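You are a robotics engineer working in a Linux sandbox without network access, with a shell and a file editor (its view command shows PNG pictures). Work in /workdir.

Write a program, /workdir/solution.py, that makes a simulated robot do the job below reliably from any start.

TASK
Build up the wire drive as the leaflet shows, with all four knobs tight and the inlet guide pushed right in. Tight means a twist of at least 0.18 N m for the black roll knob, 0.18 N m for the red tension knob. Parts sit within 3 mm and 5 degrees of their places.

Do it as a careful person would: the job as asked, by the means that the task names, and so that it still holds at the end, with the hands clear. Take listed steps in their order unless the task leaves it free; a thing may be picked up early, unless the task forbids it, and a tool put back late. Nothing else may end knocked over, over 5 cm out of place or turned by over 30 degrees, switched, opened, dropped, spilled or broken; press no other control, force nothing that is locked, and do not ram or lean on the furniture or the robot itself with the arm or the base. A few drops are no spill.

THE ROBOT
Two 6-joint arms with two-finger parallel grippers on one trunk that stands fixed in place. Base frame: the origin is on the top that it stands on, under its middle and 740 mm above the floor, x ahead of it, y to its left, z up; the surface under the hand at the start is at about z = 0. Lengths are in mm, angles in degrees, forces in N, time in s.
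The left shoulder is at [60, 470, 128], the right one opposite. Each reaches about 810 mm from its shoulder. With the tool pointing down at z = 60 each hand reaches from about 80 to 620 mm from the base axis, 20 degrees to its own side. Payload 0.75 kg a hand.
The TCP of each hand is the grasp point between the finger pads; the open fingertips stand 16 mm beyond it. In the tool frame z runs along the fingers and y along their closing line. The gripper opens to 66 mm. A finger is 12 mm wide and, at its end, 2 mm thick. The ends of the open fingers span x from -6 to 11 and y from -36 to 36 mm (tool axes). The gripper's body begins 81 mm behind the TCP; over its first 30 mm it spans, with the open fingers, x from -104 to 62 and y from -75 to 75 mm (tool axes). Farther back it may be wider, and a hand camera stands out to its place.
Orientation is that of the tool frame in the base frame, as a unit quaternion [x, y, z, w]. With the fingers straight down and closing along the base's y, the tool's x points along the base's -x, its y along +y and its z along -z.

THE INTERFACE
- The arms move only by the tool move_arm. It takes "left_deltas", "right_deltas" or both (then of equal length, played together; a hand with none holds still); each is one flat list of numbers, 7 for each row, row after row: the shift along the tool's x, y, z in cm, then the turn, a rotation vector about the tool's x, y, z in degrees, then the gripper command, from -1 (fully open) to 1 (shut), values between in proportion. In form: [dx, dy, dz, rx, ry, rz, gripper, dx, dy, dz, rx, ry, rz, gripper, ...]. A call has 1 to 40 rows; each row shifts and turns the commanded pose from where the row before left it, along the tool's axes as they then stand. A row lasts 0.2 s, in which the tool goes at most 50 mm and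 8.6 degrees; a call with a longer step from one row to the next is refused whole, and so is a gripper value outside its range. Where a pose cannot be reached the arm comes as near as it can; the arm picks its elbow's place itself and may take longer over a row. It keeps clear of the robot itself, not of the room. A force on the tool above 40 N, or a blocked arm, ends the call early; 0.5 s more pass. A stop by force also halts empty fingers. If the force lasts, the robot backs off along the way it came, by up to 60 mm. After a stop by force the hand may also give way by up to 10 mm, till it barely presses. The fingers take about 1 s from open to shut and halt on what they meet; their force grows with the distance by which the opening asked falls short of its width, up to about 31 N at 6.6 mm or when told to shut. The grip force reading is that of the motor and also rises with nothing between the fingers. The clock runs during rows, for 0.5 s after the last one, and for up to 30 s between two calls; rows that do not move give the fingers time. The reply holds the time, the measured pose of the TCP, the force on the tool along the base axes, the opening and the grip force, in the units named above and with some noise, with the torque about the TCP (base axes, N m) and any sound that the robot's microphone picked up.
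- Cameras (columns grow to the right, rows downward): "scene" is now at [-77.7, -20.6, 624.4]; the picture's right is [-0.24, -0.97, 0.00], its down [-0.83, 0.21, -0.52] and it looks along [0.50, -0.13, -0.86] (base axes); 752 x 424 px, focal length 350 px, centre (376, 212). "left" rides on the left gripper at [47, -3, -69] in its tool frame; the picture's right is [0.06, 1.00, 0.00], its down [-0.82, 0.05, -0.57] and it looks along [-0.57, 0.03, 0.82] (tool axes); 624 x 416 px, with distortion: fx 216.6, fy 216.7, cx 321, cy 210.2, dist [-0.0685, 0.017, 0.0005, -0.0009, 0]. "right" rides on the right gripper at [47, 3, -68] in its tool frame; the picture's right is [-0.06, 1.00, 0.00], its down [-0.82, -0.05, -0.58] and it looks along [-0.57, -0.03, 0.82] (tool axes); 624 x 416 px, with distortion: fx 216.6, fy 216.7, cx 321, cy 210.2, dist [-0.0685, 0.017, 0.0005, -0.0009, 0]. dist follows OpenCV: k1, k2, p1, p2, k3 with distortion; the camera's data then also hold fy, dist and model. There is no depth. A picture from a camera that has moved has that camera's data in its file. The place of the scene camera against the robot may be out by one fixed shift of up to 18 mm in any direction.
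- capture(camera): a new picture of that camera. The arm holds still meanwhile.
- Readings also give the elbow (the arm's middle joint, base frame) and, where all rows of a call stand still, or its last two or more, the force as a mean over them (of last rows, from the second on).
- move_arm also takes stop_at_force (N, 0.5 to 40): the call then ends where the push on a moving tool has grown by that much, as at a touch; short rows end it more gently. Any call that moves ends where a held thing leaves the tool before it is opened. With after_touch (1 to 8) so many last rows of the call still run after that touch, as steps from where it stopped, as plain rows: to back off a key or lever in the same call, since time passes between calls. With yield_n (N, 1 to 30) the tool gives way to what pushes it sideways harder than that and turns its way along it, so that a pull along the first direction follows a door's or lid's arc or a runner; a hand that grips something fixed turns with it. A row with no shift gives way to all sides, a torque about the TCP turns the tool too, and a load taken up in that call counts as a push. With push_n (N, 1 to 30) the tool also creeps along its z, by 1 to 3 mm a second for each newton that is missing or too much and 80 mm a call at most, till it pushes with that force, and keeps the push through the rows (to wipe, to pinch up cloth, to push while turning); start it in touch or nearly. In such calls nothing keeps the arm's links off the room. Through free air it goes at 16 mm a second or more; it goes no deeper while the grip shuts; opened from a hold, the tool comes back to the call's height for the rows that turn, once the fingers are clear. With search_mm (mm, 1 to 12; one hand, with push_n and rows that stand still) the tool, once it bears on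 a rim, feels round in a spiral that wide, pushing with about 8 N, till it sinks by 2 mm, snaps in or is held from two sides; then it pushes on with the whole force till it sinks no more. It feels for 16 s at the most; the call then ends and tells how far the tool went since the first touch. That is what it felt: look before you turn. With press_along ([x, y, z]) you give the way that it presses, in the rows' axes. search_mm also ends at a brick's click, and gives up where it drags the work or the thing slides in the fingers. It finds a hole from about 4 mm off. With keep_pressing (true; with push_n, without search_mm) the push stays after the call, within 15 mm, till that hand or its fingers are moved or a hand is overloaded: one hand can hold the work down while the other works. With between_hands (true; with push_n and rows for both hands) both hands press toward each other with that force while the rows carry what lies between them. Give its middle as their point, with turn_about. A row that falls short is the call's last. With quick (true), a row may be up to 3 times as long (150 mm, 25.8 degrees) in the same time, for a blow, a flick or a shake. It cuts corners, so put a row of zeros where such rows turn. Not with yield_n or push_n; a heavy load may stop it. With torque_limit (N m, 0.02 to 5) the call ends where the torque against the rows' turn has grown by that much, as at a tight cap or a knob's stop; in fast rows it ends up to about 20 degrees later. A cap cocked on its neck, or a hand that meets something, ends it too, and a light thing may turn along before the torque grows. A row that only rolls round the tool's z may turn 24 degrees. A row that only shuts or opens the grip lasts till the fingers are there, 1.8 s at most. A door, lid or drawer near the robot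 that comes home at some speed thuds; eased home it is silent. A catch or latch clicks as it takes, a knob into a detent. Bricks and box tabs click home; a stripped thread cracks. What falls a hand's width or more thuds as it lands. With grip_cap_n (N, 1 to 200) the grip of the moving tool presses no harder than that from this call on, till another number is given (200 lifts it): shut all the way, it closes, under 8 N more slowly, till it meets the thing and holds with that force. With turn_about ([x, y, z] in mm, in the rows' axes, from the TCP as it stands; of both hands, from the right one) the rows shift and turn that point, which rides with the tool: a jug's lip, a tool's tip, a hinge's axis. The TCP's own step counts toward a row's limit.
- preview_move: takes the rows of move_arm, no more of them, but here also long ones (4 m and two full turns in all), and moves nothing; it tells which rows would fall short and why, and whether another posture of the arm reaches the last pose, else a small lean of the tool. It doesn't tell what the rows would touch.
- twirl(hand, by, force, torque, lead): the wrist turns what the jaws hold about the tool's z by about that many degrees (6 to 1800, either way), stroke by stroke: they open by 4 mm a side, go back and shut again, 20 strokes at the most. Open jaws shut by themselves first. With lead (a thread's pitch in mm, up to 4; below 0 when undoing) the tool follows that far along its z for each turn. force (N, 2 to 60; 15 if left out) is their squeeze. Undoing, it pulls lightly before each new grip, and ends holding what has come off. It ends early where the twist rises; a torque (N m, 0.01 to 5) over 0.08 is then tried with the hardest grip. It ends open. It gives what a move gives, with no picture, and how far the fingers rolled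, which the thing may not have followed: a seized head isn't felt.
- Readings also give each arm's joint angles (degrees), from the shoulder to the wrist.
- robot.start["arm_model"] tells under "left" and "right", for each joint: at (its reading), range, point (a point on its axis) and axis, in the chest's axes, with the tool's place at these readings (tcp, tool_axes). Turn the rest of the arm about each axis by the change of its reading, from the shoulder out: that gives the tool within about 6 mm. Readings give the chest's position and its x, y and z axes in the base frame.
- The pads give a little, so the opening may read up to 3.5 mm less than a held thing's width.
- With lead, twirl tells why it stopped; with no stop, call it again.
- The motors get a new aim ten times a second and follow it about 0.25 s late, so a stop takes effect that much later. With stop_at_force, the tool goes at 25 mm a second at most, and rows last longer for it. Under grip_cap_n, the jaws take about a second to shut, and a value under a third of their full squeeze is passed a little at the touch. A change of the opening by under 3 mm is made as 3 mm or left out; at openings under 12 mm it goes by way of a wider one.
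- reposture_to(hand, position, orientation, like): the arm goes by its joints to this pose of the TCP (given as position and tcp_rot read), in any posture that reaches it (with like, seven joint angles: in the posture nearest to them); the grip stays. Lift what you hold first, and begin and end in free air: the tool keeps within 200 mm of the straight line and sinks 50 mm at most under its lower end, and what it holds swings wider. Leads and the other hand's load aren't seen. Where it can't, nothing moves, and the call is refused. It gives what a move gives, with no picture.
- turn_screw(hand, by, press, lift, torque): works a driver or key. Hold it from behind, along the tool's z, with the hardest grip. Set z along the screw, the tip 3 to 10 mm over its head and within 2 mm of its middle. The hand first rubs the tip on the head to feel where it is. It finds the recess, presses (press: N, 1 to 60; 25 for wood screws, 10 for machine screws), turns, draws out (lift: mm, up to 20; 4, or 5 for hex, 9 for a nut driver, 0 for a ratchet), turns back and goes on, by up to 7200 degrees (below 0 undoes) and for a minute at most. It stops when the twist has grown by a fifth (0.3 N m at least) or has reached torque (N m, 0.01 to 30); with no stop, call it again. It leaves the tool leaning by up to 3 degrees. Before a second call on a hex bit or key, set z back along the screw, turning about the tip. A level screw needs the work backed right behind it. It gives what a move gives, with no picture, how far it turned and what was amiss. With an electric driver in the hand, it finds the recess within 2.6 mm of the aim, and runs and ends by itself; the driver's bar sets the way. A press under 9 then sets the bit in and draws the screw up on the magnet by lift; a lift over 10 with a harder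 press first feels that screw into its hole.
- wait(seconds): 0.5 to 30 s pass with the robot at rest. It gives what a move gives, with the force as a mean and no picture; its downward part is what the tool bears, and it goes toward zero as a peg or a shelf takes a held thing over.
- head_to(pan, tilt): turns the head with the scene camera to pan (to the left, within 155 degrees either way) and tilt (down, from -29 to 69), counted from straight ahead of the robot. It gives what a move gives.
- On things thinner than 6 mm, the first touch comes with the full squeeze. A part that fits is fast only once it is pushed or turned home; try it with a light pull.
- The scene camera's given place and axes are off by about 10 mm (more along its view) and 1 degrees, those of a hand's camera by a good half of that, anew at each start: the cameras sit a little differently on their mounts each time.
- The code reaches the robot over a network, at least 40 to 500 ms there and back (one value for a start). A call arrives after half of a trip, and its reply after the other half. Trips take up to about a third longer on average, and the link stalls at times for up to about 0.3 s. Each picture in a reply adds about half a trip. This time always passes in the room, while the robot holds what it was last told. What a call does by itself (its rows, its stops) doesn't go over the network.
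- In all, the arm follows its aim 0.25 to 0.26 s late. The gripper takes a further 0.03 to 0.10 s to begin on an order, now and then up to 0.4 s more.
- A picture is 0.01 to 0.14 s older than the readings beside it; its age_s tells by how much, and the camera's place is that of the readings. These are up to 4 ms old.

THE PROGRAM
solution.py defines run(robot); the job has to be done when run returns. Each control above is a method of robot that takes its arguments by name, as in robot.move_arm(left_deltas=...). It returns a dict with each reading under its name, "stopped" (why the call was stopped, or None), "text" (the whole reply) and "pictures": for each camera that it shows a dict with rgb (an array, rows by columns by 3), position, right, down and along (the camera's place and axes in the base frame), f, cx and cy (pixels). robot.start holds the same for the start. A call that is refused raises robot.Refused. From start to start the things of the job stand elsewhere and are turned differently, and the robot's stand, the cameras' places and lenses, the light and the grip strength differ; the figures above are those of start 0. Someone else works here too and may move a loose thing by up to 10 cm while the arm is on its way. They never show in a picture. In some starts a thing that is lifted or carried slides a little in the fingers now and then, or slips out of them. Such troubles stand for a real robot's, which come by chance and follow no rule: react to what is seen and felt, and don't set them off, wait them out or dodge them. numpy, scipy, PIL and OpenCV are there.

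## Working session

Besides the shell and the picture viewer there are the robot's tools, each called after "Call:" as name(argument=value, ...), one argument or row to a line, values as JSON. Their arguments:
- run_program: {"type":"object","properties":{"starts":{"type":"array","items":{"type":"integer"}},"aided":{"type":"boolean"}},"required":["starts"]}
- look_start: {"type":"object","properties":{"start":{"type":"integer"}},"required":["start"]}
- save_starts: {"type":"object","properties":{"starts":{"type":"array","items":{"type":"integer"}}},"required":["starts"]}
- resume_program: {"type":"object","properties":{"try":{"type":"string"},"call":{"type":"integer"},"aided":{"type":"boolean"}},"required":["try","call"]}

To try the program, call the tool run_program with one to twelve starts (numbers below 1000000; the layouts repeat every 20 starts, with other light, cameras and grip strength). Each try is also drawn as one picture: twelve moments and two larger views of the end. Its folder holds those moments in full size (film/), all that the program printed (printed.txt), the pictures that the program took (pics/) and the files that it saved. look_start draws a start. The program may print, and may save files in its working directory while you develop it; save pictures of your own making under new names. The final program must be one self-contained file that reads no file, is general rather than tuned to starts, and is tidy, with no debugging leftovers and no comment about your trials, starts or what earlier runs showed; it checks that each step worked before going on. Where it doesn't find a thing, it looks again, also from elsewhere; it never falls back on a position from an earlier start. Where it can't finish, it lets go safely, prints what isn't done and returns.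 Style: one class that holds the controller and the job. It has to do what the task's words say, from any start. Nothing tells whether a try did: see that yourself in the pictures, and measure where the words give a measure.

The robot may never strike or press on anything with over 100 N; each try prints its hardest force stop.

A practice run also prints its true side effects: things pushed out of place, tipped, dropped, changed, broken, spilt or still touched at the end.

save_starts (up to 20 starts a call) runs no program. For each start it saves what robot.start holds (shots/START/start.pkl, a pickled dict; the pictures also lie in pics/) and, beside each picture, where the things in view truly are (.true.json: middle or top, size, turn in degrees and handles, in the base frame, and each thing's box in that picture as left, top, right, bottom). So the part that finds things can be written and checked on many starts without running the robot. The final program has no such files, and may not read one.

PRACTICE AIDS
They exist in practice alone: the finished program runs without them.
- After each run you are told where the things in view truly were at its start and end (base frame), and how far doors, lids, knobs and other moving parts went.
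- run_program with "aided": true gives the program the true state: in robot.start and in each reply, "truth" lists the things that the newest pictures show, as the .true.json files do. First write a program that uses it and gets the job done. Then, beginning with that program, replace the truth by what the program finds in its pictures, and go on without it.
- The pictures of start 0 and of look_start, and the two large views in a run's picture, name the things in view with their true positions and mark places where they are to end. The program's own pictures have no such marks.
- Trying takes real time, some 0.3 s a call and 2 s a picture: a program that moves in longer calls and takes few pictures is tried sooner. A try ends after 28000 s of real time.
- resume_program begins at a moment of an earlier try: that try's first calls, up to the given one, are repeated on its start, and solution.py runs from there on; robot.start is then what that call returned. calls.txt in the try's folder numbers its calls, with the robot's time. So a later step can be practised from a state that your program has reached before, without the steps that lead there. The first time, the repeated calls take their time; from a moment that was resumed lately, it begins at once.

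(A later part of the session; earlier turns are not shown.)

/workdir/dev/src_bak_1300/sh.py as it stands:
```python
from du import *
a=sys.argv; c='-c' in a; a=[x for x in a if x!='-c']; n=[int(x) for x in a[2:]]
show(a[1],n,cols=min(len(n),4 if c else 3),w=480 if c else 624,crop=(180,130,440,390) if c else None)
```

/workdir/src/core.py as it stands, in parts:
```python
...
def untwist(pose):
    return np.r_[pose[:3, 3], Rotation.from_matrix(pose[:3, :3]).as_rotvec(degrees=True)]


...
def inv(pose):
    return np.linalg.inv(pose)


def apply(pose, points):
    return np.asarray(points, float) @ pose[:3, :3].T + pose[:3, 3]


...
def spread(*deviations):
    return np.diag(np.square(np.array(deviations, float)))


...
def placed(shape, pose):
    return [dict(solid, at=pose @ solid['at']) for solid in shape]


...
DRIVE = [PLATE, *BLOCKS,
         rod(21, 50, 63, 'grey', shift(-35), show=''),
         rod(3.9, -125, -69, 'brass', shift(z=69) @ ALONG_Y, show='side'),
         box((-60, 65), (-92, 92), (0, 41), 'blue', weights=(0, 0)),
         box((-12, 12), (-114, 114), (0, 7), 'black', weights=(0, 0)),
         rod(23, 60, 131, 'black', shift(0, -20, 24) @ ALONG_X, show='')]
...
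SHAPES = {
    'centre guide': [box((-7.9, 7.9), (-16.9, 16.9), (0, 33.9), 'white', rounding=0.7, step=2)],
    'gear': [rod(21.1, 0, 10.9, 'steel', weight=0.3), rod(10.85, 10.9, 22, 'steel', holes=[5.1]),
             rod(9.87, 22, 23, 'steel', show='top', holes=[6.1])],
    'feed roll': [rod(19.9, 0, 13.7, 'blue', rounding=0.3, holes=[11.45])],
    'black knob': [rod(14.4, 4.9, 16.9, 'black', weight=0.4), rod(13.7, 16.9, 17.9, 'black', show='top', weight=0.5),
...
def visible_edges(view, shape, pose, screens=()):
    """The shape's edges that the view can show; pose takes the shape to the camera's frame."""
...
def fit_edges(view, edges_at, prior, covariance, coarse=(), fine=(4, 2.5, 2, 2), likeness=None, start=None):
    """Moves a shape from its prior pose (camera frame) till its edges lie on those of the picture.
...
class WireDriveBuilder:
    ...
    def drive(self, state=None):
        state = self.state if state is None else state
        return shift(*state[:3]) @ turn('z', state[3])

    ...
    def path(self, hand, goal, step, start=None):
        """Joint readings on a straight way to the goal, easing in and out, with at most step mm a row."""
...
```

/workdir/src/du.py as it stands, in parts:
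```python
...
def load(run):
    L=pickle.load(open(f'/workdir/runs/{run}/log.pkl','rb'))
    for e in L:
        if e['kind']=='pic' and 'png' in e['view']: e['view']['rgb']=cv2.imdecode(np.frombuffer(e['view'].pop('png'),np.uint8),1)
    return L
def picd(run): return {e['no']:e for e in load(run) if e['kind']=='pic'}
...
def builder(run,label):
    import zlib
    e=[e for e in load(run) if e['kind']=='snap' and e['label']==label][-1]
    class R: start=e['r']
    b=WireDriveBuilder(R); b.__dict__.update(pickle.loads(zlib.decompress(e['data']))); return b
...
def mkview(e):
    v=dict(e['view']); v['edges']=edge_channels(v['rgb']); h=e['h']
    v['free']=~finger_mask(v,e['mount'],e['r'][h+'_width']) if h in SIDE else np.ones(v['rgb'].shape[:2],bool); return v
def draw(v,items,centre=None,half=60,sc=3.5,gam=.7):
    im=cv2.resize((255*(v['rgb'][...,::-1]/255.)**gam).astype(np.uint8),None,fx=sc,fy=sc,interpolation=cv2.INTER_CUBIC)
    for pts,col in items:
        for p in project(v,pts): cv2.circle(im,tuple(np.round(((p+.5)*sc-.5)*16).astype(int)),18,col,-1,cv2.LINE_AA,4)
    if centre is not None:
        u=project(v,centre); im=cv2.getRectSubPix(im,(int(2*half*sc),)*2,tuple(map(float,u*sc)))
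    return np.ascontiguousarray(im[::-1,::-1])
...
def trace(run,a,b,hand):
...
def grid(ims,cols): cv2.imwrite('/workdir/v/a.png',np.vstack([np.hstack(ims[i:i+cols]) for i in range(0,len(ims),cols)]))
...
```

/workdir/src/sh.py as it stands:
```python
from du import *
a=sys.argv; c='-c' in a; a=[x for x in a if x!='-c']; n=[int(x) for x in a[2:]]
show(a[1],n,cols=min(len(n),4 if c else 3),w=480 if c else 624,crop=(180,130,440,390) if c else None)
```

```bash
cd /workdir/src; cat pr.sh; for r in 117 118; do echo "=== $r"; ./pr.sh 019_start$r | tail -20 | cut -c1-250; done; echo === 108; ./pr.sh 019_start108 | tail -60 | cut -c1-220
```

```text
#!/bin/bash
sed 's/ *$//; s/ stops so far.*//' /workdir/runs/$1/printed.txt | grep -v '^    \[c[0-9]* t=[0-9]*\]$' | cut -c1-${W:-300}
=== 117
  #0 drive 0.70 leaflet 0.82
   #3 drive left 0.72 innov [-6.54  5.2   0.97 -0.89 -1.   -3.6 ] W [337.25 -99.44  -0.03  -0.09]
  #5 calibrated left [0.72 0.72 0.77]
   #8 drive left 0.62 innov [-8.26  9.28  5.12 -0.94 -1.66 -3.48] W [336.05 -96.44  -0.04   0.06]
   #9 drive left 0.62 innov [-1.18 -2.61 -1.11 -0.17  0.28 -0.46] W [337.31 -96.     0.41   0.54]
   #10 drive left 0.66 innov [-2.66 -0.76  0.77 -0.14  0.43 -0.3 ] W [339.27 -97.2    0.43   0.59]
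  #10 calibrated left [0.62 0.62 0.66]
   #13 drive left 0.59 innov [-0.  0.  0. -0.  0. -0.] W [ 346. -114.   -0.    2.]
   #14 drive left 0.68 innov [-6.36  5.32  0.6  -0.89 -1.02 -3.62] W [337.26 -99.11  -0.04  -0.12]
  #15 calibrated left [0.59 0.68 0.66]
Stopped: the left hand does not get a clear sight of the drive.
Not fitted: centre guide, gear, gear, feed roll, feed roll, black knob, black knob, pressure arm, pressure arm, red knob, red knob, inlet guide.
END
=== 118
  #0 drive 0.77 leaflet 0.79
   #3 drive left 0.74 innov [12.95 -2.19 -1.82  0.39 -1.74  3.67] W [ 334.76 -102.05   -0.02    2.19]
   #4 drive left 0.81 innov [-3.   -2.24  0.36  0.22  1.1  -0.29] W [ 336.48 -104.14   -0.04    0.07]
  #5 calibrated left [0.74 0.81 0.83]
   #8 drive left 0.43 innov [ 0. -0.  0. -0.  0.  0.] W [338. -96.  -0.  -0.]
   #9 drive left 0.71 innov [12.89 -2.45 -1.87  0.14 -1.78  3.54] W [ 334.61 -100.4    -0.03    2.12]
   #10 drive left 0.81 innov [-3.99 -3.08  0.34  0.28  1.21 -0.29] W [ 336.9  -103.07   -0.1    -0.25]
  #10 calibrated left [0.43 0.71 0.81]
   #13 drive left 0.43 innov [-0.  0. -0.  0.  0. -0.] W [338. -96.   0.   0.]
   #14 drive left 0.71 innov [12.88 -1.77 -1.85  0.34 -1.66  3.61] W [ 335.39 -101.33   -0.02    2.16]
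   #15 drive left 0.83 innov [-3.27 -2.82  0.15  0.28  0.98 -0.26] W [ 336.95 -103.76   -0.12    0.09]
  #15 calibrated left [0.43 0.71 0.83]
Stopped: the left hand does not get a clear sight of the drive.
Not fitted: centre guide, gear, gear, feed roll, feed roll, black knob, black knob, pressure arm, pressure arm, red knob, red knob, inlet guide.
END
=== 108
  #41 lined [-0.42  0.94 32.8   0.06 -0.04  0.27] 1.0
  #41 lined [-0.27  0.61 33.89  0.13 -0.12 -0.05] 0.6
    [c171 t=365] the left: [-0.1, -0.9, -1.5]
  #42 held gear share 0.50 [ 0.71  0.   -0.79  0.16 -0.07 -0.  ] w 21.0
  #42 pressed [ 0.02  0.12 -0.48 -0.1   0.44 -1.58] [0.3, -2.0, 10.6]
  #43 seated 1.2 share 0.73
  #43 == STEP gear [-20.5 -40.   52. ] t=373
  #43 plan left gear cost 0.6 fit tilt 12 [255.89 366.44  30.2 ] [319.31 -33.73  80.48]
  #44 loose [('gear', array([251.28, 373.59,  -0.37]), 0, 0.86)]
  #44 at grasp [ 0.34  0.13 -0.17 -0.23 -0.31 -0.32]
  #45 held gear share 0.76 [ 0.51 -0.    0.17 -0.26  0.13  0.13] w 21.4
    [c197 t=407] row 25 (left hand): the held thing left the tool
gear: stopped in row 25 (left hand): the held thing left the tool; the commanded pose is now the measured one
  #45 SETBACK
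  #46 survey set() [('pressur', 416.0, -267.0, 0.85), ('pressur', 422.0, -107.0, 0.57), ('pressur', 417.0, -268.0, 0.52), ('red kno', 195.0, -233.0, 0.73), ('gear', 281.0, 209.0, 0.69), ('red kno', 253.0, -85.0, 0.62), (
  #46 plan left gear cost 0.4 fit tilt 12 [281.28 209.06  30.26] [319.31 -33.73  80.48]
  #47 loose []
  #48 survey set() [('pressur', 416.0, -267.0, 0.84), ('pressur', 422.0, -107.0, 0.57), ('pressur', 416.0, -268.0, 0.53), ('red kno', 195.0, -233.0, 0.73), ('gear', 281.0, 209.0, 0.7), ('black k', 297.0, -221.0, 0.63), (
  #48 plan left gear cost 0.4 fit tilt 12 [281.38 208.92  30.25] [319.31 -33.73  80.48]
  #49 loose []
  #50 survey set() [('pressur', 416.0, -267.0, 0.85), ('pressur', 426.0, -100.0, 0.51), ('pressur', 417.0, -268.0, 0.51), ('red kno', 195.0, -233.0, 0.73), ('gear', 281.0, 209.0, 0.67), ('black k', 298.0, -221.0, 0.62), 
  #50 plan left gear cost 0.4 fit tilt 12 [281.18 208.84  30.23] [319.31 -33.73  80.48]
  #51 loose []
  #52 survey set() [('pressur', 416.0, -267.0, 0.85), ('pressur', 417.0, -268.0, 0.52), ('pressur', 426.0, -100.0, 0.51), ('red kno', 195.0, -233.0, 0.73), ('gear', 281.0, 209.0, 0.71), ('black k', 298.0, -221.0, 0.63), 
  #52 plan left gear cost 0.4 fit tilt 12 [281.34 208.92  30.24] [319.31 -33.73  80.48]
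  #53 loose []
  #54 survey set() [('pressur', 416.0, -267.0, 0.85), ('pressur', 417.0, -268.0, 0.53), ('red kno', 195.0, -233.0, 0.73), ('pressur', 427.0, -107.0, 0.43), ('gear', 281.0, 209.0, 0.7), ('black k', 298.0, -221.0, 0.63), (
  #54 plan left gear cost 0.4 fit tilt 12 [281.18 208.9   30.23] [319.31 -33.73  80.48]
  #55 loose []
  #56 survey set() [('pressur', 416.0, -267.0, 0.85), ('pressur', 417.0, -268.0, 0.52), ('red kno', 195.0, -233.0, 0.74), ('pressur', 427.0, -107.0, 0.43), ('gear', 281.0, 209.0, 0.68), ('black k', 298.0, -222.0, 0.63), 
  #56 plan left gear cost 0.4 fit tilt 12 [281.32 208.89  30.24] [319.31 -33.73  80.48]
  #57 loose []
  #58 survey set() [('pressur', 417.0, -268.0, 0.85), ('pressur', 417.0, -268.0, 0.52), ('red kno', 195.0, -233.0, 0.73), ('pressur', 427.0, -107.0, 0.43), ('gear', 281.0, 209.0, 0.66), ('black k', 298.0, -222.0, 0.63), 
  #58 plan left gear cost 0.4 fit tilt 12 [281.38 208.87  30.25] [319.31 -33.73  80.48]
  #59 loose []
  #60 survey set() [('pressur', 417.0, -268.0, 0.85), ('pressur', 417.0, -268.0, 0.54), ('red kno', 195.0, -233.0, 0.73), ('pressur', 427.0, -107.0, 0.43), ('black k', 298.0, -222.0, 0.63), ('red kno', 253.0, -86.0, 0.62
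  #60 plan left gear cost 0.4 fit tilt 12 [283.72 209.95  30.35] [319.31 -33.73  80.48]
  #61 loose []
  #62 survey set() [('pressur', 417.0, -268.0, 0.85), ('pressur', 417.0, -268.0, 0.51), ('red kno', 195.0, -233.0, 0.73), ('pressur', 427.0, -107.0, 0.43), ('gear', 281.0, 209.0, 0.68), ('black k', 298.0, -222.0, 0.63), 
  #62 plan left gear cost 0.4 fit tilt 12 [281.18 208.83  30.22] [319.31 -33.73  80.48]
  #63 loose []
  #64 survey set() [('pressur', 417.0, -268.0, 0.85), ('pressur', 418.0, -268.0, 0.53), ('pressur', 427.0, -107.0, 0.43), ('red kno', 195.0, -233.0, 0.72), ('gear', 281.0, 209.0, 0.68), ('black k', 298.0, -222.0, 0.63), 
  #64 plan left gear cost 0.4 fit tilt 12 [281.36 208.92  30.24] [319.31 -33.73  80.48]
  #65 loose []
  #66 survey set() [('pressur', 417.0, -268.0, 0.85), ('pressur', 418.0, -268.0, 0.51), ('red kno', 195.0, -233.0, 0.73), ('pressur', 427.0, -107.0, 0.43), ('gear', 281.0, 209.0, 0.69), ('black k', 298.0, -222.0, 0.63), 
  #66 plan left gear cost 0.4 fit tilt 12 [281.33 208.89  30.24] [319.31 -33.73  80.48]
  #67 loose []
  #68 survey set() [('pressur', 417.0, -268.0, 0.85), ('pressur', 418.0, -268.0, 0.52), ('red kno', 195.0, -233.0, 0.73), ('pressur', 427.0, -107.0, 0.43), ('gear', 281.0, 209.0, 0.66), ('black k', 299.0, -222.0, 0.63), 
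  #68 plan left gear cost 0.4 fit tilt 12 [281.18 208.87  30.23] [319.31 -33.73  80.48]
  #69 loose []
  #70 survey set() [('pressur', 417.0, -268.0, 0.85), ('pressur', 418.0, -268.0, 0.52), ('red kno', 195.0, -233.0, 0.73), ('pressur', 427.0, -107.0, 0.43), ('gear', 281.0, 209.0, 0.68), ('black k', 299.0, -222.0, 0.63), 
  #70 plan left gear cost 0.4 fit tilt 12 [281.3  208.85  30.24] [319.31 -33.73  80.48]
  #71 loose []
  #72 survey set() [('pressur', 417.0, -268.0, 0.85), ('pressur', 418.0, -268.0, 0.52), ('red kno', 195.0, -233.0, 0.73), ('pressur', 427.0, -107.0, 0.43), ('gear', 281.0, 209.0, 0.68), ('black k', 299.0, -222.0, 0.64), 
  #72 plan left gear cost 0.4 fit tilt 12 [281.36 208.87  30.24] [319.31 -33.73  80.48]
  #73 loose []
  #74 survey set() [('pressur', 417.0, -268.0, 0.85), ('pressur', 418.0, -268.0, 0.52), ('red kno', 195.0, -233.0, 0.73), ('pressur', 427.0, -107.0, 0.43), ('gear', 281.0, 209.0, 0.7), ('black k', 299.0, -222.0, 0.65), (
Stopped: the gear could not be fitted.
Not fitted: gear, feed roll, feed roll, black knob, black knob, pressure arm, pressure arm, red knob, red knob, inlet guide.
END
```

```bash
cd /workdir/src; python sh.py 019_start108 45 46 47 49; cp ../v/a.png ../v/b.png; W=200 ./pr.sh 019_start103 | sed -n '/STEP inlet/,$p' | grep -v lined | head -70; for r in ../runs/019_*; do echo "$r: $(grep -aE '^(centre guide|gear|feed roll|black knob|pressure arm|red knob|inlet guide): |REFUSED' $r/printed.txt | cut -c1-70 | tr '\n' '|')"; done
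```

```text
  #108 == STEP inlet guide [ 0. 98. 61.] t=1369
  #108 plan left inlet guide cost 3.2 fit tilt 15 [115.98 225.38  18.84] [298.68  65.63  79.52]
  #109 loose [('inlet guide', array([109.15, 207.41,  -0.25]), -18, 0.92)]
  #109 at grasp [-0.22  0.62 -0.37 -0.07  0.09  0.25]
  #110 held inlet guide share 0.98 [ 0.6   0.17 -0.27 -0.02 -1.18 -0.42] w 17.1
  #111 held inlet guide share 0.90 [ 0.23  0.01 -0.23  0.03 -0.73  0.13] w 17.1
   #111 drive left 0.50 innov [ 0.  0.  0.  0.  0. -0.] W [297.72 -51.42  -0.33  -0.47]
  #112 held inlet guide share 0.96 [ 0.13  0.03 -0.17  0.03 -0.45 -0.19] w 17.1
   #112 drive left 0.51 innov [ 0. -0.  0.  0.  0.  0.] W [297.72 -51.42  -0.33  -0.47]
    [c696 t=1431] the left: [-0.8, -8.7, 1.1]
  #113 held inlet guide share 0.90 [-8.6  -0.2  -2.35 -0.13 12.86  0.78] w 14.8
  #113 pressed [  2.74  26.24   2.1  -11.29   1.4    0.7 ] [-1.4, 14.1, 0.9]
  #114 held inlet guide share 0.79 [-0.41 -0.07  0.45 -0.07 -0.01  0.19] w 14.8
   #114 drive left 0.46 innov [ 0. -0.  0. -0. -0. -0.] W [297.72 -51.42  -0.33  -0.47]
  #115 held inlet guide share 0.90 [ 0.52 -0.04 -0.64 -0.02  0.32  0.06] w 14.8
   #115 drive left 0.46 innov [ 0. -0.  0. -0. -0.  0.] W [297.72 -51.42  -0.33  -0.47]
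    [c714 t=1469] row 2 (left hand): SANK the left: [0.8, -10.2, 1.0]
  #116 held inlet guide share 0.67 [-5.94 -0.24 -4.23 -0.1  -2.1   0.63] w 14.8
  #116 pressed [ 1.68 23.8   3.58  4.17  1.3   0.84] [-0.4, -0.1, -0.8]
  #117 held inlet guide share 0.87 [-0.81  0.01  1.13 -0.04 -1.98  0.43] w 14.8
inlet guide: the part sits badly in the fingers
  #117 SETBACK
  #118 held inlet guide share 0.73 [-0.41 -0.    0.6   0.06 -0.85  0.1 ] w 14.8
  #118 set down [301.96 134.12   7.32  -6.76  -0.83  -1.29] [-0.4, 0.1, 15.3]
  #119 loose [('inlet guide', array([298.65, 139.82,   0.36]), 1, 0.83)]
  #119 plan left inlet guide cost 1.4 fit tilt 24 [298.35 154.92  21.35] [298.64  61.68  81.66]
  #120 loose [('inlet guide', array([298.4 , 140.15,   0.11]), 1, 0.81)]
  #120 at grasp [-0.07  0.65 -0.49 -0.08  0.03  0.08]
  #121 held inlet guide share 0.81 [-0.11  0.14 -0.17 -0.01 -0.46  0.48] w 17.1
  #122 held inlet guide share 0.90 [ 0.17  0.08 -0.28  0.26  0.32  0.38] w 17.1
   #122 drive left 0.50 innov [ 0. -0.  0.  0.  0.  0.] W [297.72 -51.42  -0.33  -0.47]
  #123 held inlet guide share 0.90 [ 0.09  0.03 -0.16  0.11 -0.    0.04] w 17.1
   #123 drive left 0.34 innov [ 0. -0. -0. -0.  0.  0.] W [297.72 -51.42  -0.33  -0.47]
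    [c756 t=1548] the left: [0.1, -5.9, -0.7]
  #124 held inlet guide share 0.96 [  8.62   0.08   0.56   0.   -11.16  -0.4 ] w 14.8
  #124 pressed [ 2.5  29.25 -5.81 -8.82  0.2   0.49] [-0.8, 10.6, 0.7]
  #125 held inlet guide share 0.95 [ 0.17  0.   -0.07  0.18 -0.51  0.03] w 14.8
  #126 held inlet guide share 0.93 [-0.26  0.02  0.35  0.09  0.36 -0.1 ] w 14.8
   #126 drive left 0.45 innov [ 0. -0. -0. -0. -0. -0.] W [297.75 -51.45  -0.35  -0.47]
    [c768 t=1582] the left: [0.2, -8.8, 3.7]
  #127 held inlet guide share 0.61 [-0.28  0.09 -2.64 -0.15 13.79 -0.38] w 14.8
  #127 pressed [ 4.02 28.38  2.06 16.78  0.68  1.95] [2.0, 12.4, 2.1]
  #128 held inlet guide share 0.92 [ 6.46 -0.03  1.61 -0.01 -9.4   0.14] w 14.8
inlet guide: the part sits badly in the fingers
  #128 SETBACK
  #129 held inlet guide share 0.94 [ 0.13 -0.09 -0.34  0.11 -0.04  0.24] w 14.8
  #129 set down [301.52 136.9    3.75  -7.29   0.25  -0.64] [0.1, -0.5, 5.2]
  #130 loose [('inlet guide', array([304.55, 137.76,   0.04]), 0, 0.89)]
  #130 plan left inlet guide cost 1.4 fit tilt 24 [304.6  152.87  21.03] [298.68  61.65  81.64]
  #131 loose [('inlet guide', array([304.44, 137.64,   0.11]), 0, 0.83)]
  #131 at grasp [-0.09  0.65 -0.36 -0.1   0.18  0.09]
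  #132 held inlet guide share 0.85 [-0.09  0.14 -0.2   0.06 -0.2   0.69] w 17.1
  #133 held inlet guide share 0.80 [ 0.2   0.08 -0.45  0.24  0.21  0.43] w 17.1
   #133 drive left 0.39 innov [-0.  0. -0.  0.  0.  0.] W [297.75 -51.45  -0.35  -0.47]
  #134 held inlet guide share 0.89 [ 0.12  0.   -0.16  0.04  0.12 -0.05] w 17.1
   #134 drive left 0.43 innov [ 0. -0. -0.  0.  0. -0.] W [297.75 -51.45  -0.35  -0.47]
    [c812 t=1654] the left: [-0.8, -5.6, 1.9]
  #135 held inlet guide share 0.96 [ 7.41  0.09 -1.15 -0.1  -9.13 -0.75] w 14.8
  #135 pressed [ 2.42 29.27 -2.47 -7.55  0.74  2.05] [-1.8, 12.2, -5.5]
  #136 held inlet guide share 0.99 [ 0.19 -0.05 -0.23  0.14 -0.3   0.22] w 14.8
   #136 drive left 0.54 innov [-0. -0.  0. -0.  0. -0.] W [297.75 -51.45  -0.35  -0.47]
  #137 held inlet guide share 0.80 [-0.31  0.06  0.71  0.    0.02 -0.21] w 14.8
   #137 drive left 0.45 innov [-0.  0.  0.  0.  0.  0.] W [297.75 -51.45  -0.35  -0.47]
    [c827 t=1691] the left: [0.7, -5.2, 0.4]
  #138 held inlet guide share 0.95 [  7.03   0.06  -1.39   0.02 -11.8    0.1 ] w 14.8
  #138 pressed [ 5.15 28.82 -0.19 -9.01 -1.06  0.75] [-1.0, 13.8, 0.0]
  #139 held inlet guide share 0.98 [ 0.1  -0.06 -0.3   0.03  0.78  0.24] w 14.8
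inlet guide: the part sits badly in the fingers
  #139 SETBACK
  #140 held inlet guide share 0.98 [-0.04 -0.04  0.12  0.03 -0.58  0.17] w 14.8
../runs/019_start100: 
../runs/019_start101: 
../runs/019_start103: inlet guide: the part sits badly in the fingers|inlet guide: the part sits badly in the fingers|inlet guide: the part sits badly in the fingers|inlet guide: the part sits badly in the fingers|inlet guide: the part sits badly in the fingers|inlet guide: the part sits badly in the fingers|inlet guide: the part sits badly in the fingers|inlet guide: the part is not in the fingers|
../runs/019_start105: black knob: the part is not in the fingers|black knob: the fingers met something on their way down|black knob: the part is not in the fingers|pressure arm: a pose is out of reach of the left arm|
../runs/019_start108: gear: the part is not in the fingers|gear: stopped in row 25 (left hand): the held thing left the tool; the|
../runs/019_start110: feed roll: the fingers did not get hold of the part|
../runs/019_start113: feed roll: the fingers did not get hold of the part|inlet guide: the part is not seen to be home|
../runs/019_start114: gear: the fingers did not get hold of the part|
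../runs/019_start115: centre guide: something is in the way of the seat|black knob: something is in the way of the seat|
../runs/019_start117: 
../runs/019_start118: 
../runs/019_start119: 
```

View /workdir/v/b.png

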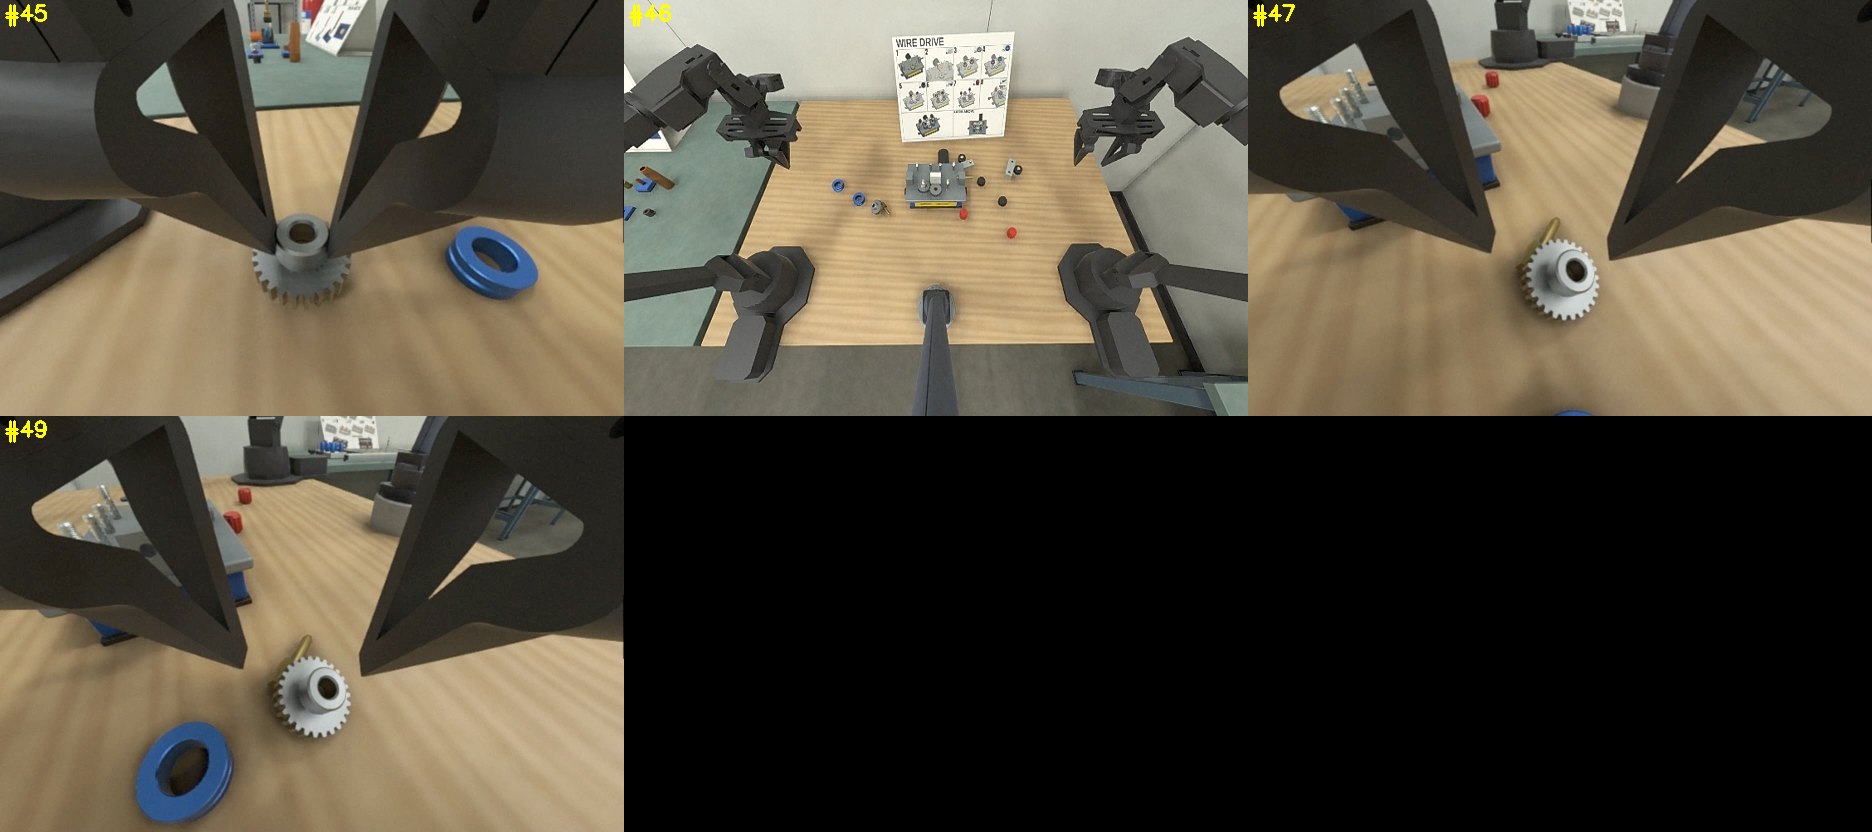

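```bash
cd /workdir/src; c(){ W=${4:-170} ./pr.sh 019_start$1 | grep -v "lined\|twist\|stroke" | grep -B$2 -A$3 SETBACK | cut -c1-170; }; for r in 105 ; do echo "=== $r"; c $r 7 5; done; echo === 108; c 108 6 4 | head -14; for r in 110 113 114; do echo "=== $r"; c $r 5 4; done; echo === 115;  W=170 ./pr.sh 019_start115 | grep -B5 -A2 SETBACK
```

```text
=== 105
  #64 held black knob share 0.79 [-0.17  0.    0.22  0.09 -0.02  0.  ] w 28.6
    [c308 t=711] row 2 (right hand): SANK the right: [3.0, 1.9, -8.0]
  #65 held black knob share 0.73 [-4.2  -0.09 -6.17 -0.17 -0.32  0.02] w 27.7
  #65 pressed [-0.5   0.08  7.7  -0.59  1.93 -1.44] [-5.9, -9.8, -6.4]
    [c310 t=714] row 5 (right hand): the held thing left the tool
  #65 pulled 10.8 [-6.7, -10.2, -2.2]
black knob: the part is not in the fingers
  #66 SETBACK
  #67 survey {'black knob'} [('pressur', 189.0, -293.0, 0.92), ('pressur', 470.0, -395.0, 0.86), ('inlet g', 329.0, 156.0, 0.87), ('pressur', 189.0, -293.0, 0.48), ('red 
  #68 survey left 400 330 {'black knob'} 8
  #69 survey left 430 120 {'black knob'} 8
  #70 survey left 220 60 {'black knob'} 8
  #71 survey left 130 200 {'black knob'} 8
--
  #77 seated 8.0 share 0.61
  #77 at grasp [-0.26  1.26 -0.76  0.04 -0.37 -0.09]
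  #78 seated 6.6 share 0.72
  #78 at grasp [-0.24 -0.29  0.52  0.22  0.18 -0.  ]
  #79 seated 5.8 share 0.71
  #79 at grasp [ 0.11  0.26 -7.3   0.12  0.5  -0.02]
black knob: the fingers met something on their way down
  #79 SETBACK
  #80 seated 5.7 share 0.62
  #81 seated 5.5 share 0.66
  #81 at grasp [-0.2  -0.56 -1.88  0.14  0.03  0.3 ]
  #82 seated 4.7 share 0.68
  #82 at grasp [ 1.8  -1.08  0.33  0.22  0.54  0.27]
--
  #90 held black knob share 0.77 [-0.13 -0.02  0.1  -0.05 -0.01  0.  ] w 28.6
    [c482 t=1088] the right: [4.1, 2.6, -4.4]
  #91 held black knob share 0.76 [-4.41 -0.07 -4.61 -0.15 -0.05  0.02] w 26.9
  #91 pressed [-0.85  0.02  8.14 -0.65  0.67 -1.44] [-1.2, 7.0, 14.1]
    [c484 t=1092] row 6 (right hand): the held thing left the tool
  #91 pulled 4.0 [-2.8, -2.7, -1.7]
black knob: the part is not in the fingers
  #92 SETBACK
  #93 survey {'black knob'} [('pressur', 189.0, -293.0, 0.93), ('pressur', 471.0, -395.0, 0.85), ('inlet g', 329.0, 156.0, 0.82), ('pressur', 471.0, -395.0, 0.45), ('red 
  #94 survey left 400 330 {'black knob'} 7
  #95 survey left 430 120 {'black knob'} 7
  #96 survey left 220 60 {'black knob'} 7
  #97 survey left 130 200 {'black knob'} 7
--
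  #113 loose [('pressure arm', array([186.66,  13.42,  -0.35]), 135, 0.92)]
  #113 plan left pressure arm cost 2.7 fit tilt 0 [208.89  35.59  21.15] [378.87   9.39  70.49]
  #114 loose [('pressure arm', array([187.27,  15.55,  -1.  ]), 135, 0.79)]
  #114 at grasp [-0.75  0.25 -0.57 -0.16 -0.14  0.04]
  #115 held pressure arm share 0.77 [ 0.11  0.29  0.42  0.44 -0.33 -0.53] w 23.8
  #116 held pressure arm share 0.66 [ 1.32 -0.06  0.08 -0.14 -6.56  0.18] w 23.8
pressure arm: a pose is out of reach of the left arm
  #116 SETBACK
  #117 held pressure arm share 0.78 [-0.13 -0.13  0.04  0.37 -0.27  0.23] w 23.8
  #117 set down [219.14  -1.72   2.5   -7.28   0.56  -0.29] [0.9, -2.6, 2.3]
  #118 loose [('pressure arm', array([218.6 ,   2.85,  -1.34]), -1, 0.74)]
  #118 plan left pressure arm cost 2.9 fit tilt 0 [218.89  27.44  20.16] [378.63  65.37  70.48]
  #119 loose [('pressure arm', array([219.45,   3.22,  -1.01]), -1, 0.73)]
=== 108
  #34 == STEP gear [-20.5  40.   52. ] t=266
  #34 plan left gear cost 0.0 fit tilt 0 [174.79 184.22  28.91] [318.64  42.72  79.07]
  #35 loose [('gear', array([170.25, 182.68,   0.06]), 0, 0.82)]
  #35 at grasp [ 0.35 -0.26 -0.08 -0.1  -0.16 -0.18]
    [c139 t=294] row 6 (left hand): the held thing left the tool
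gear: the part is not in the fingers
  #36 SETBACK
  #37 survey set() [('pressur', 416.0, -267.0, 0.85), ('pressur', 422.0, -107.0, 0.57), ('gear', 256.0, 367.0, 0.83), ('pressur', 416.0, -267.0, 0.52), ('gear', 175.0, 18
  #37 plan left gear cost 0.0 fit tilt 0 [178.82 181.68  29.09] [318.64  42.72  79.07]
  #38 loose [('gear', array([169.72, 182.7 ,  -0.04]), 0, 0.92)]
  #38 at grasp [ 0.1   0.73  1.42 -0.09 -0.03 -0.16]
--
  #43 plan left gear cost 0.6 fit tilt 12 [255.89 366.44  30.2 ] [319.31 -33.73  80.48]
  #44 loose [('gear', array([251.28, 373.59,  -0.37]), 0, 0.86)]
=== 110
  #38 == STEP feed roll [-20.5  40.   63. ] t=322
  #38 plan left feed roll cost 0.9 fit tilt 0 [185.92 196.69  17.91] [264.53  85.92  80.44]
  #39 loose [('feed roll', array([182.73, 197.11,  -1.62]), 0, 0.85)]
  #39 at grasp [ 0.42 -0.11  0.55  0.22  0.    0.05]
feed roll: the fingers did not get hold of the part
  #39 SETBACK
  #39 plan left feed roll cost 0.9 fit tilt 0 [186.13 197.11  17.38] [264.53  85.92  80.44]
  #40 loose []
  #40 plan left feed roll cost 0.9 fit tilt 0 [253.95 233.89  18.07] [264.53  85.92  80.44]
  #41 loose [('feed roll', array([250.42, 234.24,  -1.43]), 0, 0.82)]
=== 113
  #47 == STEP feed roll [-20.5 -40.   63. ] t=376
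  #47 plan left feed roll cost 3.6 fit tilt 24 [ 78.04 110.85  19.31] [277.35 -86.11  82.85]
  #48 loose [('feed roll', array([ 73.72, 108.86,  -1.51]), 0, 0.73)]
  #48 at grasp [ 0.31 -0.85  0.5   0.02 -0.02 -0.28]
feed roll: the fingers did not get hold of the part
  #48 SETBACK
  #48 plan left feed roll cost 3.7 fit tilt 24 [ 77.2  109.79  19.48] [277.35 -86.11  82.85]
  #49 loose []
  #49 plan left feed roll cost 2.8 fit tilt 24 [113.32  28.81  19.9 ] [277.35 -86.11  82.85]
  #50 loose [('feed roll', array([109.81,  27.63,  -0.78]), 0, 0.56)]
--
  #131 worked 14 [ -0.79   7.53  -0.66 -10.79   1.03  -1.1 ] [-9.4, 20.1, 5.2]
  #132 held inlet guide share 0.35 [ 0.8  -0.05 -1.01  0.02 -1.16 -0.51] w 14.6
  #132 worked 20 [-0.96  1.9   0.16 -9.94  1.35  0.13] [-12.8, 26.3, 11.3]
  #133 seated 2.3 share 1.00
inlet guide: the part is not seen to be home
  #133 SETBACK
  #134 seated 2.1 share 0.95
  #135 seated 2.2 share 0.98
  #135 at grasp [ 0.3  -0.14  0.51  0.13  0.01  0.26]
  #136 held inlet guide share 0.46 [-2.85 -0.09  4.86  0.07 -9.65 -0.75] w 14.8
=== 114
  #35 == STEP gear [-20.5 -40.   52. ] t=331
  #35 plan left gear cost 0.4 fit tilt 12 [508.75 303.03  29.97] [317.34 -39.09  80.64]
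  #36 loose [('gear', array([504.22, 307.59,  -1.17]), 0, 0.81)]
  #36 at grasp [ 0.63 -0.12  0.02  0.14  0.18 -0.02]
gear: the fingers did not get hold of the part
  #36 SETBACK
  #36 plan left gear cost 0.4 fit tilt 12 [504.12 307.59  29.22] [317.34 -39.09  80.64]
  #37 loose []
  #37 plan left gear cost 0.4 fit tilt 12 [496.24 402.71  29.45] [317.34 -39.09  80.64]
  #38 loose [('gear', array([495.89, 405.21,  -1.62]), 0, 0.81)]
=== 115
  #25 held centre guide share 0.98 [ 0.9   0.11 -0.88 -0.24 -1.05  0.04] w 32.8
  #26 held centre guide share 0.91 [ 2.49 -0.09 -4.49  0.14 -9.09  0.17] w 32.8
  #27 held centre guide share 0.61 [ 0.01 -0.01  0.04 -0.09 -0.05  0.14] w 32.8
  #27 lined [-1.41 -1.2  22.26 -1.2   0.46  0.28] 1.9
centre guide: something is in the way of the seat
  #27 SETBACK
  #28 held centre guide share 0.80 [ 0.03  0.02 -0.29  0.01  0.62 -0.29] w 32.8
  #28 set down [222.55   1.4    9.21   0.98  -9.53  -0.08] [0.2, -4.6, 16.1]
--
  #61 held black knob share 0.66 [ 0.    0.04  0.3  -0.01 -0.13 -0.  ] w 28.4
  #62 held black knob share 0.80 [-0.67 -0.02  0.77  0.08  0.23  0.  ] w 28.0
  #63 held black knob share 0.79 [-0.14  0.01  0.12 -0.    0.12 -0.  ] w 28.0
  #63 lined [-0.5   0.3  19.03 -0.04  0.3  -0.  ] 0.6
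black knob: something is in the way of the seat
  #63 SETBACK
  #64 held black knob share 0.67 [ 0.3   0.02 -0.16  0.07 -0.06 -0.01] w 28.0
  #64 set down [221.29  40.43  -0.51  -0.25   0.2   -0.46] [1.4, 5.0, 9.6]
```

```bash
cd /workdir/src; cat > t10.py <<'E'
from du import *
run=sys.argv[1]; P=picd(run); ims=[]
for no in map(int,sys.argv[3:]):
    e=P[no]; b=builder(run,int(sys.argv[2])); b.now=e['r']; b.state=e['state']; v=mkview(e); h=e['h']; held=e['held'][h]
    scr=placed(SHAPES[held['kind']],e['tool']@held['grip']) if held else []
    M=inv(v['pose'])@b.drive(); hidden=placed(scr,inv(b.drive()))
    rows=visible_edges(v,DRIVE,M,hidden+b.fitted)
    S=spread(2,2,2,.7,.7,.7); M2,_,sh=fit_edges(v,lambda p:visible_edges(v,DRIVE,p,hidden+b.fitted),M,S,(),(6,3,2,2))
    r2=visible_edges(v,DRIVE,M2,hidden+b.fitted); print(no,sh,untwist(inv(M)@M2),len(r2))
    ims.append(draw(v,[(apply(M,rows[:,:3]),(0,0,255)),(apply(M2,r2[:,:3]),(0,255,0))],sc=1.5))
grid(ims,2)
E
python t10.py 019_start103 11 111 112 123 134; W=200 ./pr.sh 019_start103 | grep -a "drive\|calib" | head -30; python - <<'E'
import sys; sys.argv=['x']; sys.path.insert(0,'/workdir/src')
from du import *
L=load('019_start115'); n=[ (i,e['no']) for i,e in enumerate(L) if e['kind']=='pic' and e['no'] in (25,28)]
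a=[e['n'] for e in L[n[0][0]:n[1][0]] if 'n' in e]; trace('019_start115',a[0],a[0]+14,'left')
E
```

```text
111 0.5028901734104047 [-0.24  0.95  0.04  0.08  0.03  0.18] 90
112 0.5195530726256983 [ 0.04  0.37  0.04 -0.02  0.04  0.18] 93
123 0.9743589743589743 [-2.85  0.05 -0.85  0.18 -0.4   0.05] 45
134 1.0 [-2.87 -0.06 -0.42  0.08 -0.26  0.18] 44
  #0 drive 0.73 leaflet 0.78
   #3 drive left 0.78 innov [31.98  2.69 -8.52  3.85 -4.58  1.77] W [282.93 -59.6   -0.01  -0.15]
  #10 calibrated left [0.78 0.73 0.85 0.79 0.87 0.9  0.75 0.82]
   #13 drive right 0.77 innov [15.77  2.51 -0.23 -1.46 -1.64  2.28] W [297.59 -55.07  -0.66   0.17]
   #15 drive right 0.89 innov [-2.68 -0.08 -1.37 -0.33 -0.16  0.16] W [301.45 -53.08  -0.79   0.46]
  #20 calibrated right [0.77 0.81 0.89 0.81 0.87 0.89 0.73 0.85]
   #111 drive left 0.50 innov [ 0.  0.  0.  0.  0. -0.] W [297.72 -51.42  -0.33  -0.47]
   #112 drive left 0.51 innov [ 0. -0.  0.  0.  0.  0.] W [297.72 -51.42  -0.33  -0.47]
   #114 drive left 0.46 innov [ 0. -0.  0. -0. -0. -0.] W [297.72 -51.42  -0.33  -0.47]
   #115 drive left 0.46 innov [ 0. -0.  0. -0. -0.  0.] W [297.72 -51.42  -0.33  -0.47]
   #122 drive left 0.50 innov [ 0. -0.  0.  0.  0.  0.] W [297.72 -51.42  -0.33  -0.47]
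   #123 drive left 0.34 innov [ 0. -0. -0. -0.  0.  0.] W [297.72 -51.42  -0.33  -0.47]
   #126 drive left 0.45 innov [ 0. -0. -0. -0. -0. -0.] W [297.75 -51.45  -0.35  -0.47]
   #133 drive left 0.39 innov [-0.  0. -0.  0.  0.  0.] W [297.75 -51.45  -0.35  -0.47]
   #134 drive left 0.43 innov [ 0. -0. -0.  0.  0. -0.] W [297.75 -51.45  -0.35  -0.47]
   #136 drive left 0.54 innov [-0. -0.  0. -0.  0. -0.] W [297.75 -51.45  -0.35  -0.47]
   #137 drive left 0.45 innov [-0.  0.  0.  0.  0.  0.] W [297.75 -51.45  -0.35  -0.47]
   #144 drive left 0.54 innov [-0. -0. -0.  0.  0. -0.] W [297.75 -51.45  -0.35  -0.47]
   #145 drive left 0.39 innov [ 0. -0.  0. -0. -0. -0.] W [297.75 -51.45  -0.35  -0.47]
   #148 drive left 0.38 innov [ 0.  0. -0.  0. -0.  0.] W [297.77 -51.47  -0.36  -0.47]
   #155 drive left 0.52 innov [ 0.  0.  0. -0.  0.  0.] W [297.77 -51.47  -0.36  -0.47]
   #156 drive left 0.42 innov [ 0. -0. -0.  0. -0. -0.] W [297.77 -51.47  -0.36  -0.47]
   #158 drive left 0.58 innov [ 0.  0. -0.  0.  0.  0.] W [297.77 -51.47  -0.36  -0.47]
   #159 drive left 0.33 innov [-0. -0.  0. -0.  0.  0.] W [297.77 -51.47  -0.36  -0.47]
   #161 drive left 0.52 innov [-0.  0. -0.  0.  0. -0.] W [297.77 -51.47  -0.36  -0.47]
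   #162 drive left 0.29 innov [0. 0. 0. 0. 0. 0.] W [297.77 -51.47  -0.36  -0.47]
   #169 drive left 0.40 innov [ 0. -0.  0. -0. -0.  0.] W [297.77 -51.47  -0.36  -0.47]
   #170 drive left 0.36 innov [-0.  0.  0.  0.  0.  0.] W [297.77 -51.47  -0.36  -0.47]
   #172 drive left 0.56 innov [-0.  0. -0.  0.  0.  0.] W [297.77 -51.47  -0.36  -0.47]
   #173 drive left 0.45 innov [-0. -0.  0. -0. -0. -0.] W [297.77 -51.47  -0.36  -0.47]
89 rows 1 sum [0 0 0 0 0 0] {} -> [-88.5  368.41 242.01] tilt 0.3 roll -26 w 66.0 F [0.9, 0.5, 0.3] 
90 rows 1 sum [0 0 0 0 0 0] {} -> [-88.5  368.41 242.01] tilt 0.3 roll -26 w 66.0 F [-0.3, 0.2, 0.0] 
   pic 26
92 rows 1 sum [0 0 0 0 0 0] {} -> [-88.5  368.41 242.01] tilt 0.3 roll -26 w 66.0 F [0.3, 0.6, 0.0] 
   pic 27
94 rows 1 sum [0 0 0 0 0 0] {} -> [-88.59 368.38 241.99] tilt 0.3 roll -26 w 66.0 F [0.1, 0.0, -0.5] 
95 rows 1 sum [0 0 0 0 0 0] {} -> [-88.59 368.38 241.99] tilt 0.3 roll -26 w 66.0 F [-1.1, -0.6, 0.0] 
96 rows 1 sum [0 0 0 0 0 0] {'hand': 'right', 'position': [334.5441256562249, 4.432358026566737, 110.24891740314825], 'orientation': [0.9948835362869037, 0.01008008226997955, 0.09509329909448673, -0.0325945644858471], 'like': [62.8, 36.0, 0.0, 62.0, -8.1, 75.3, -117.0]} -> [-88.59 368.38 241.99] tilt 0.3 roll -26 w 66.0 F [-0.2, -0.7, -0.1] 
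97 rows 1 sum [0 0 0 0 0 0] {} -> [-88.59 368.38 241.99] tilt 0.3 roll -26 w 66.0 F [0.0, -0.1, 0.8] 
100 rows 1 sum [0 0 0 0 0 0] {} -> [-88.59 368.38 241.99] tilt 0.3 roll -26 w 66.0 F [0.0, -0.1, -0.5] 
101 rows 1 sum [0 0 0 0 0 0] {} -> [-88.59 368.38 241.99] tilt 0.3 roll -26 w 66.0 F [-0.3, 0.2, 0.4] 
   pic 28
```

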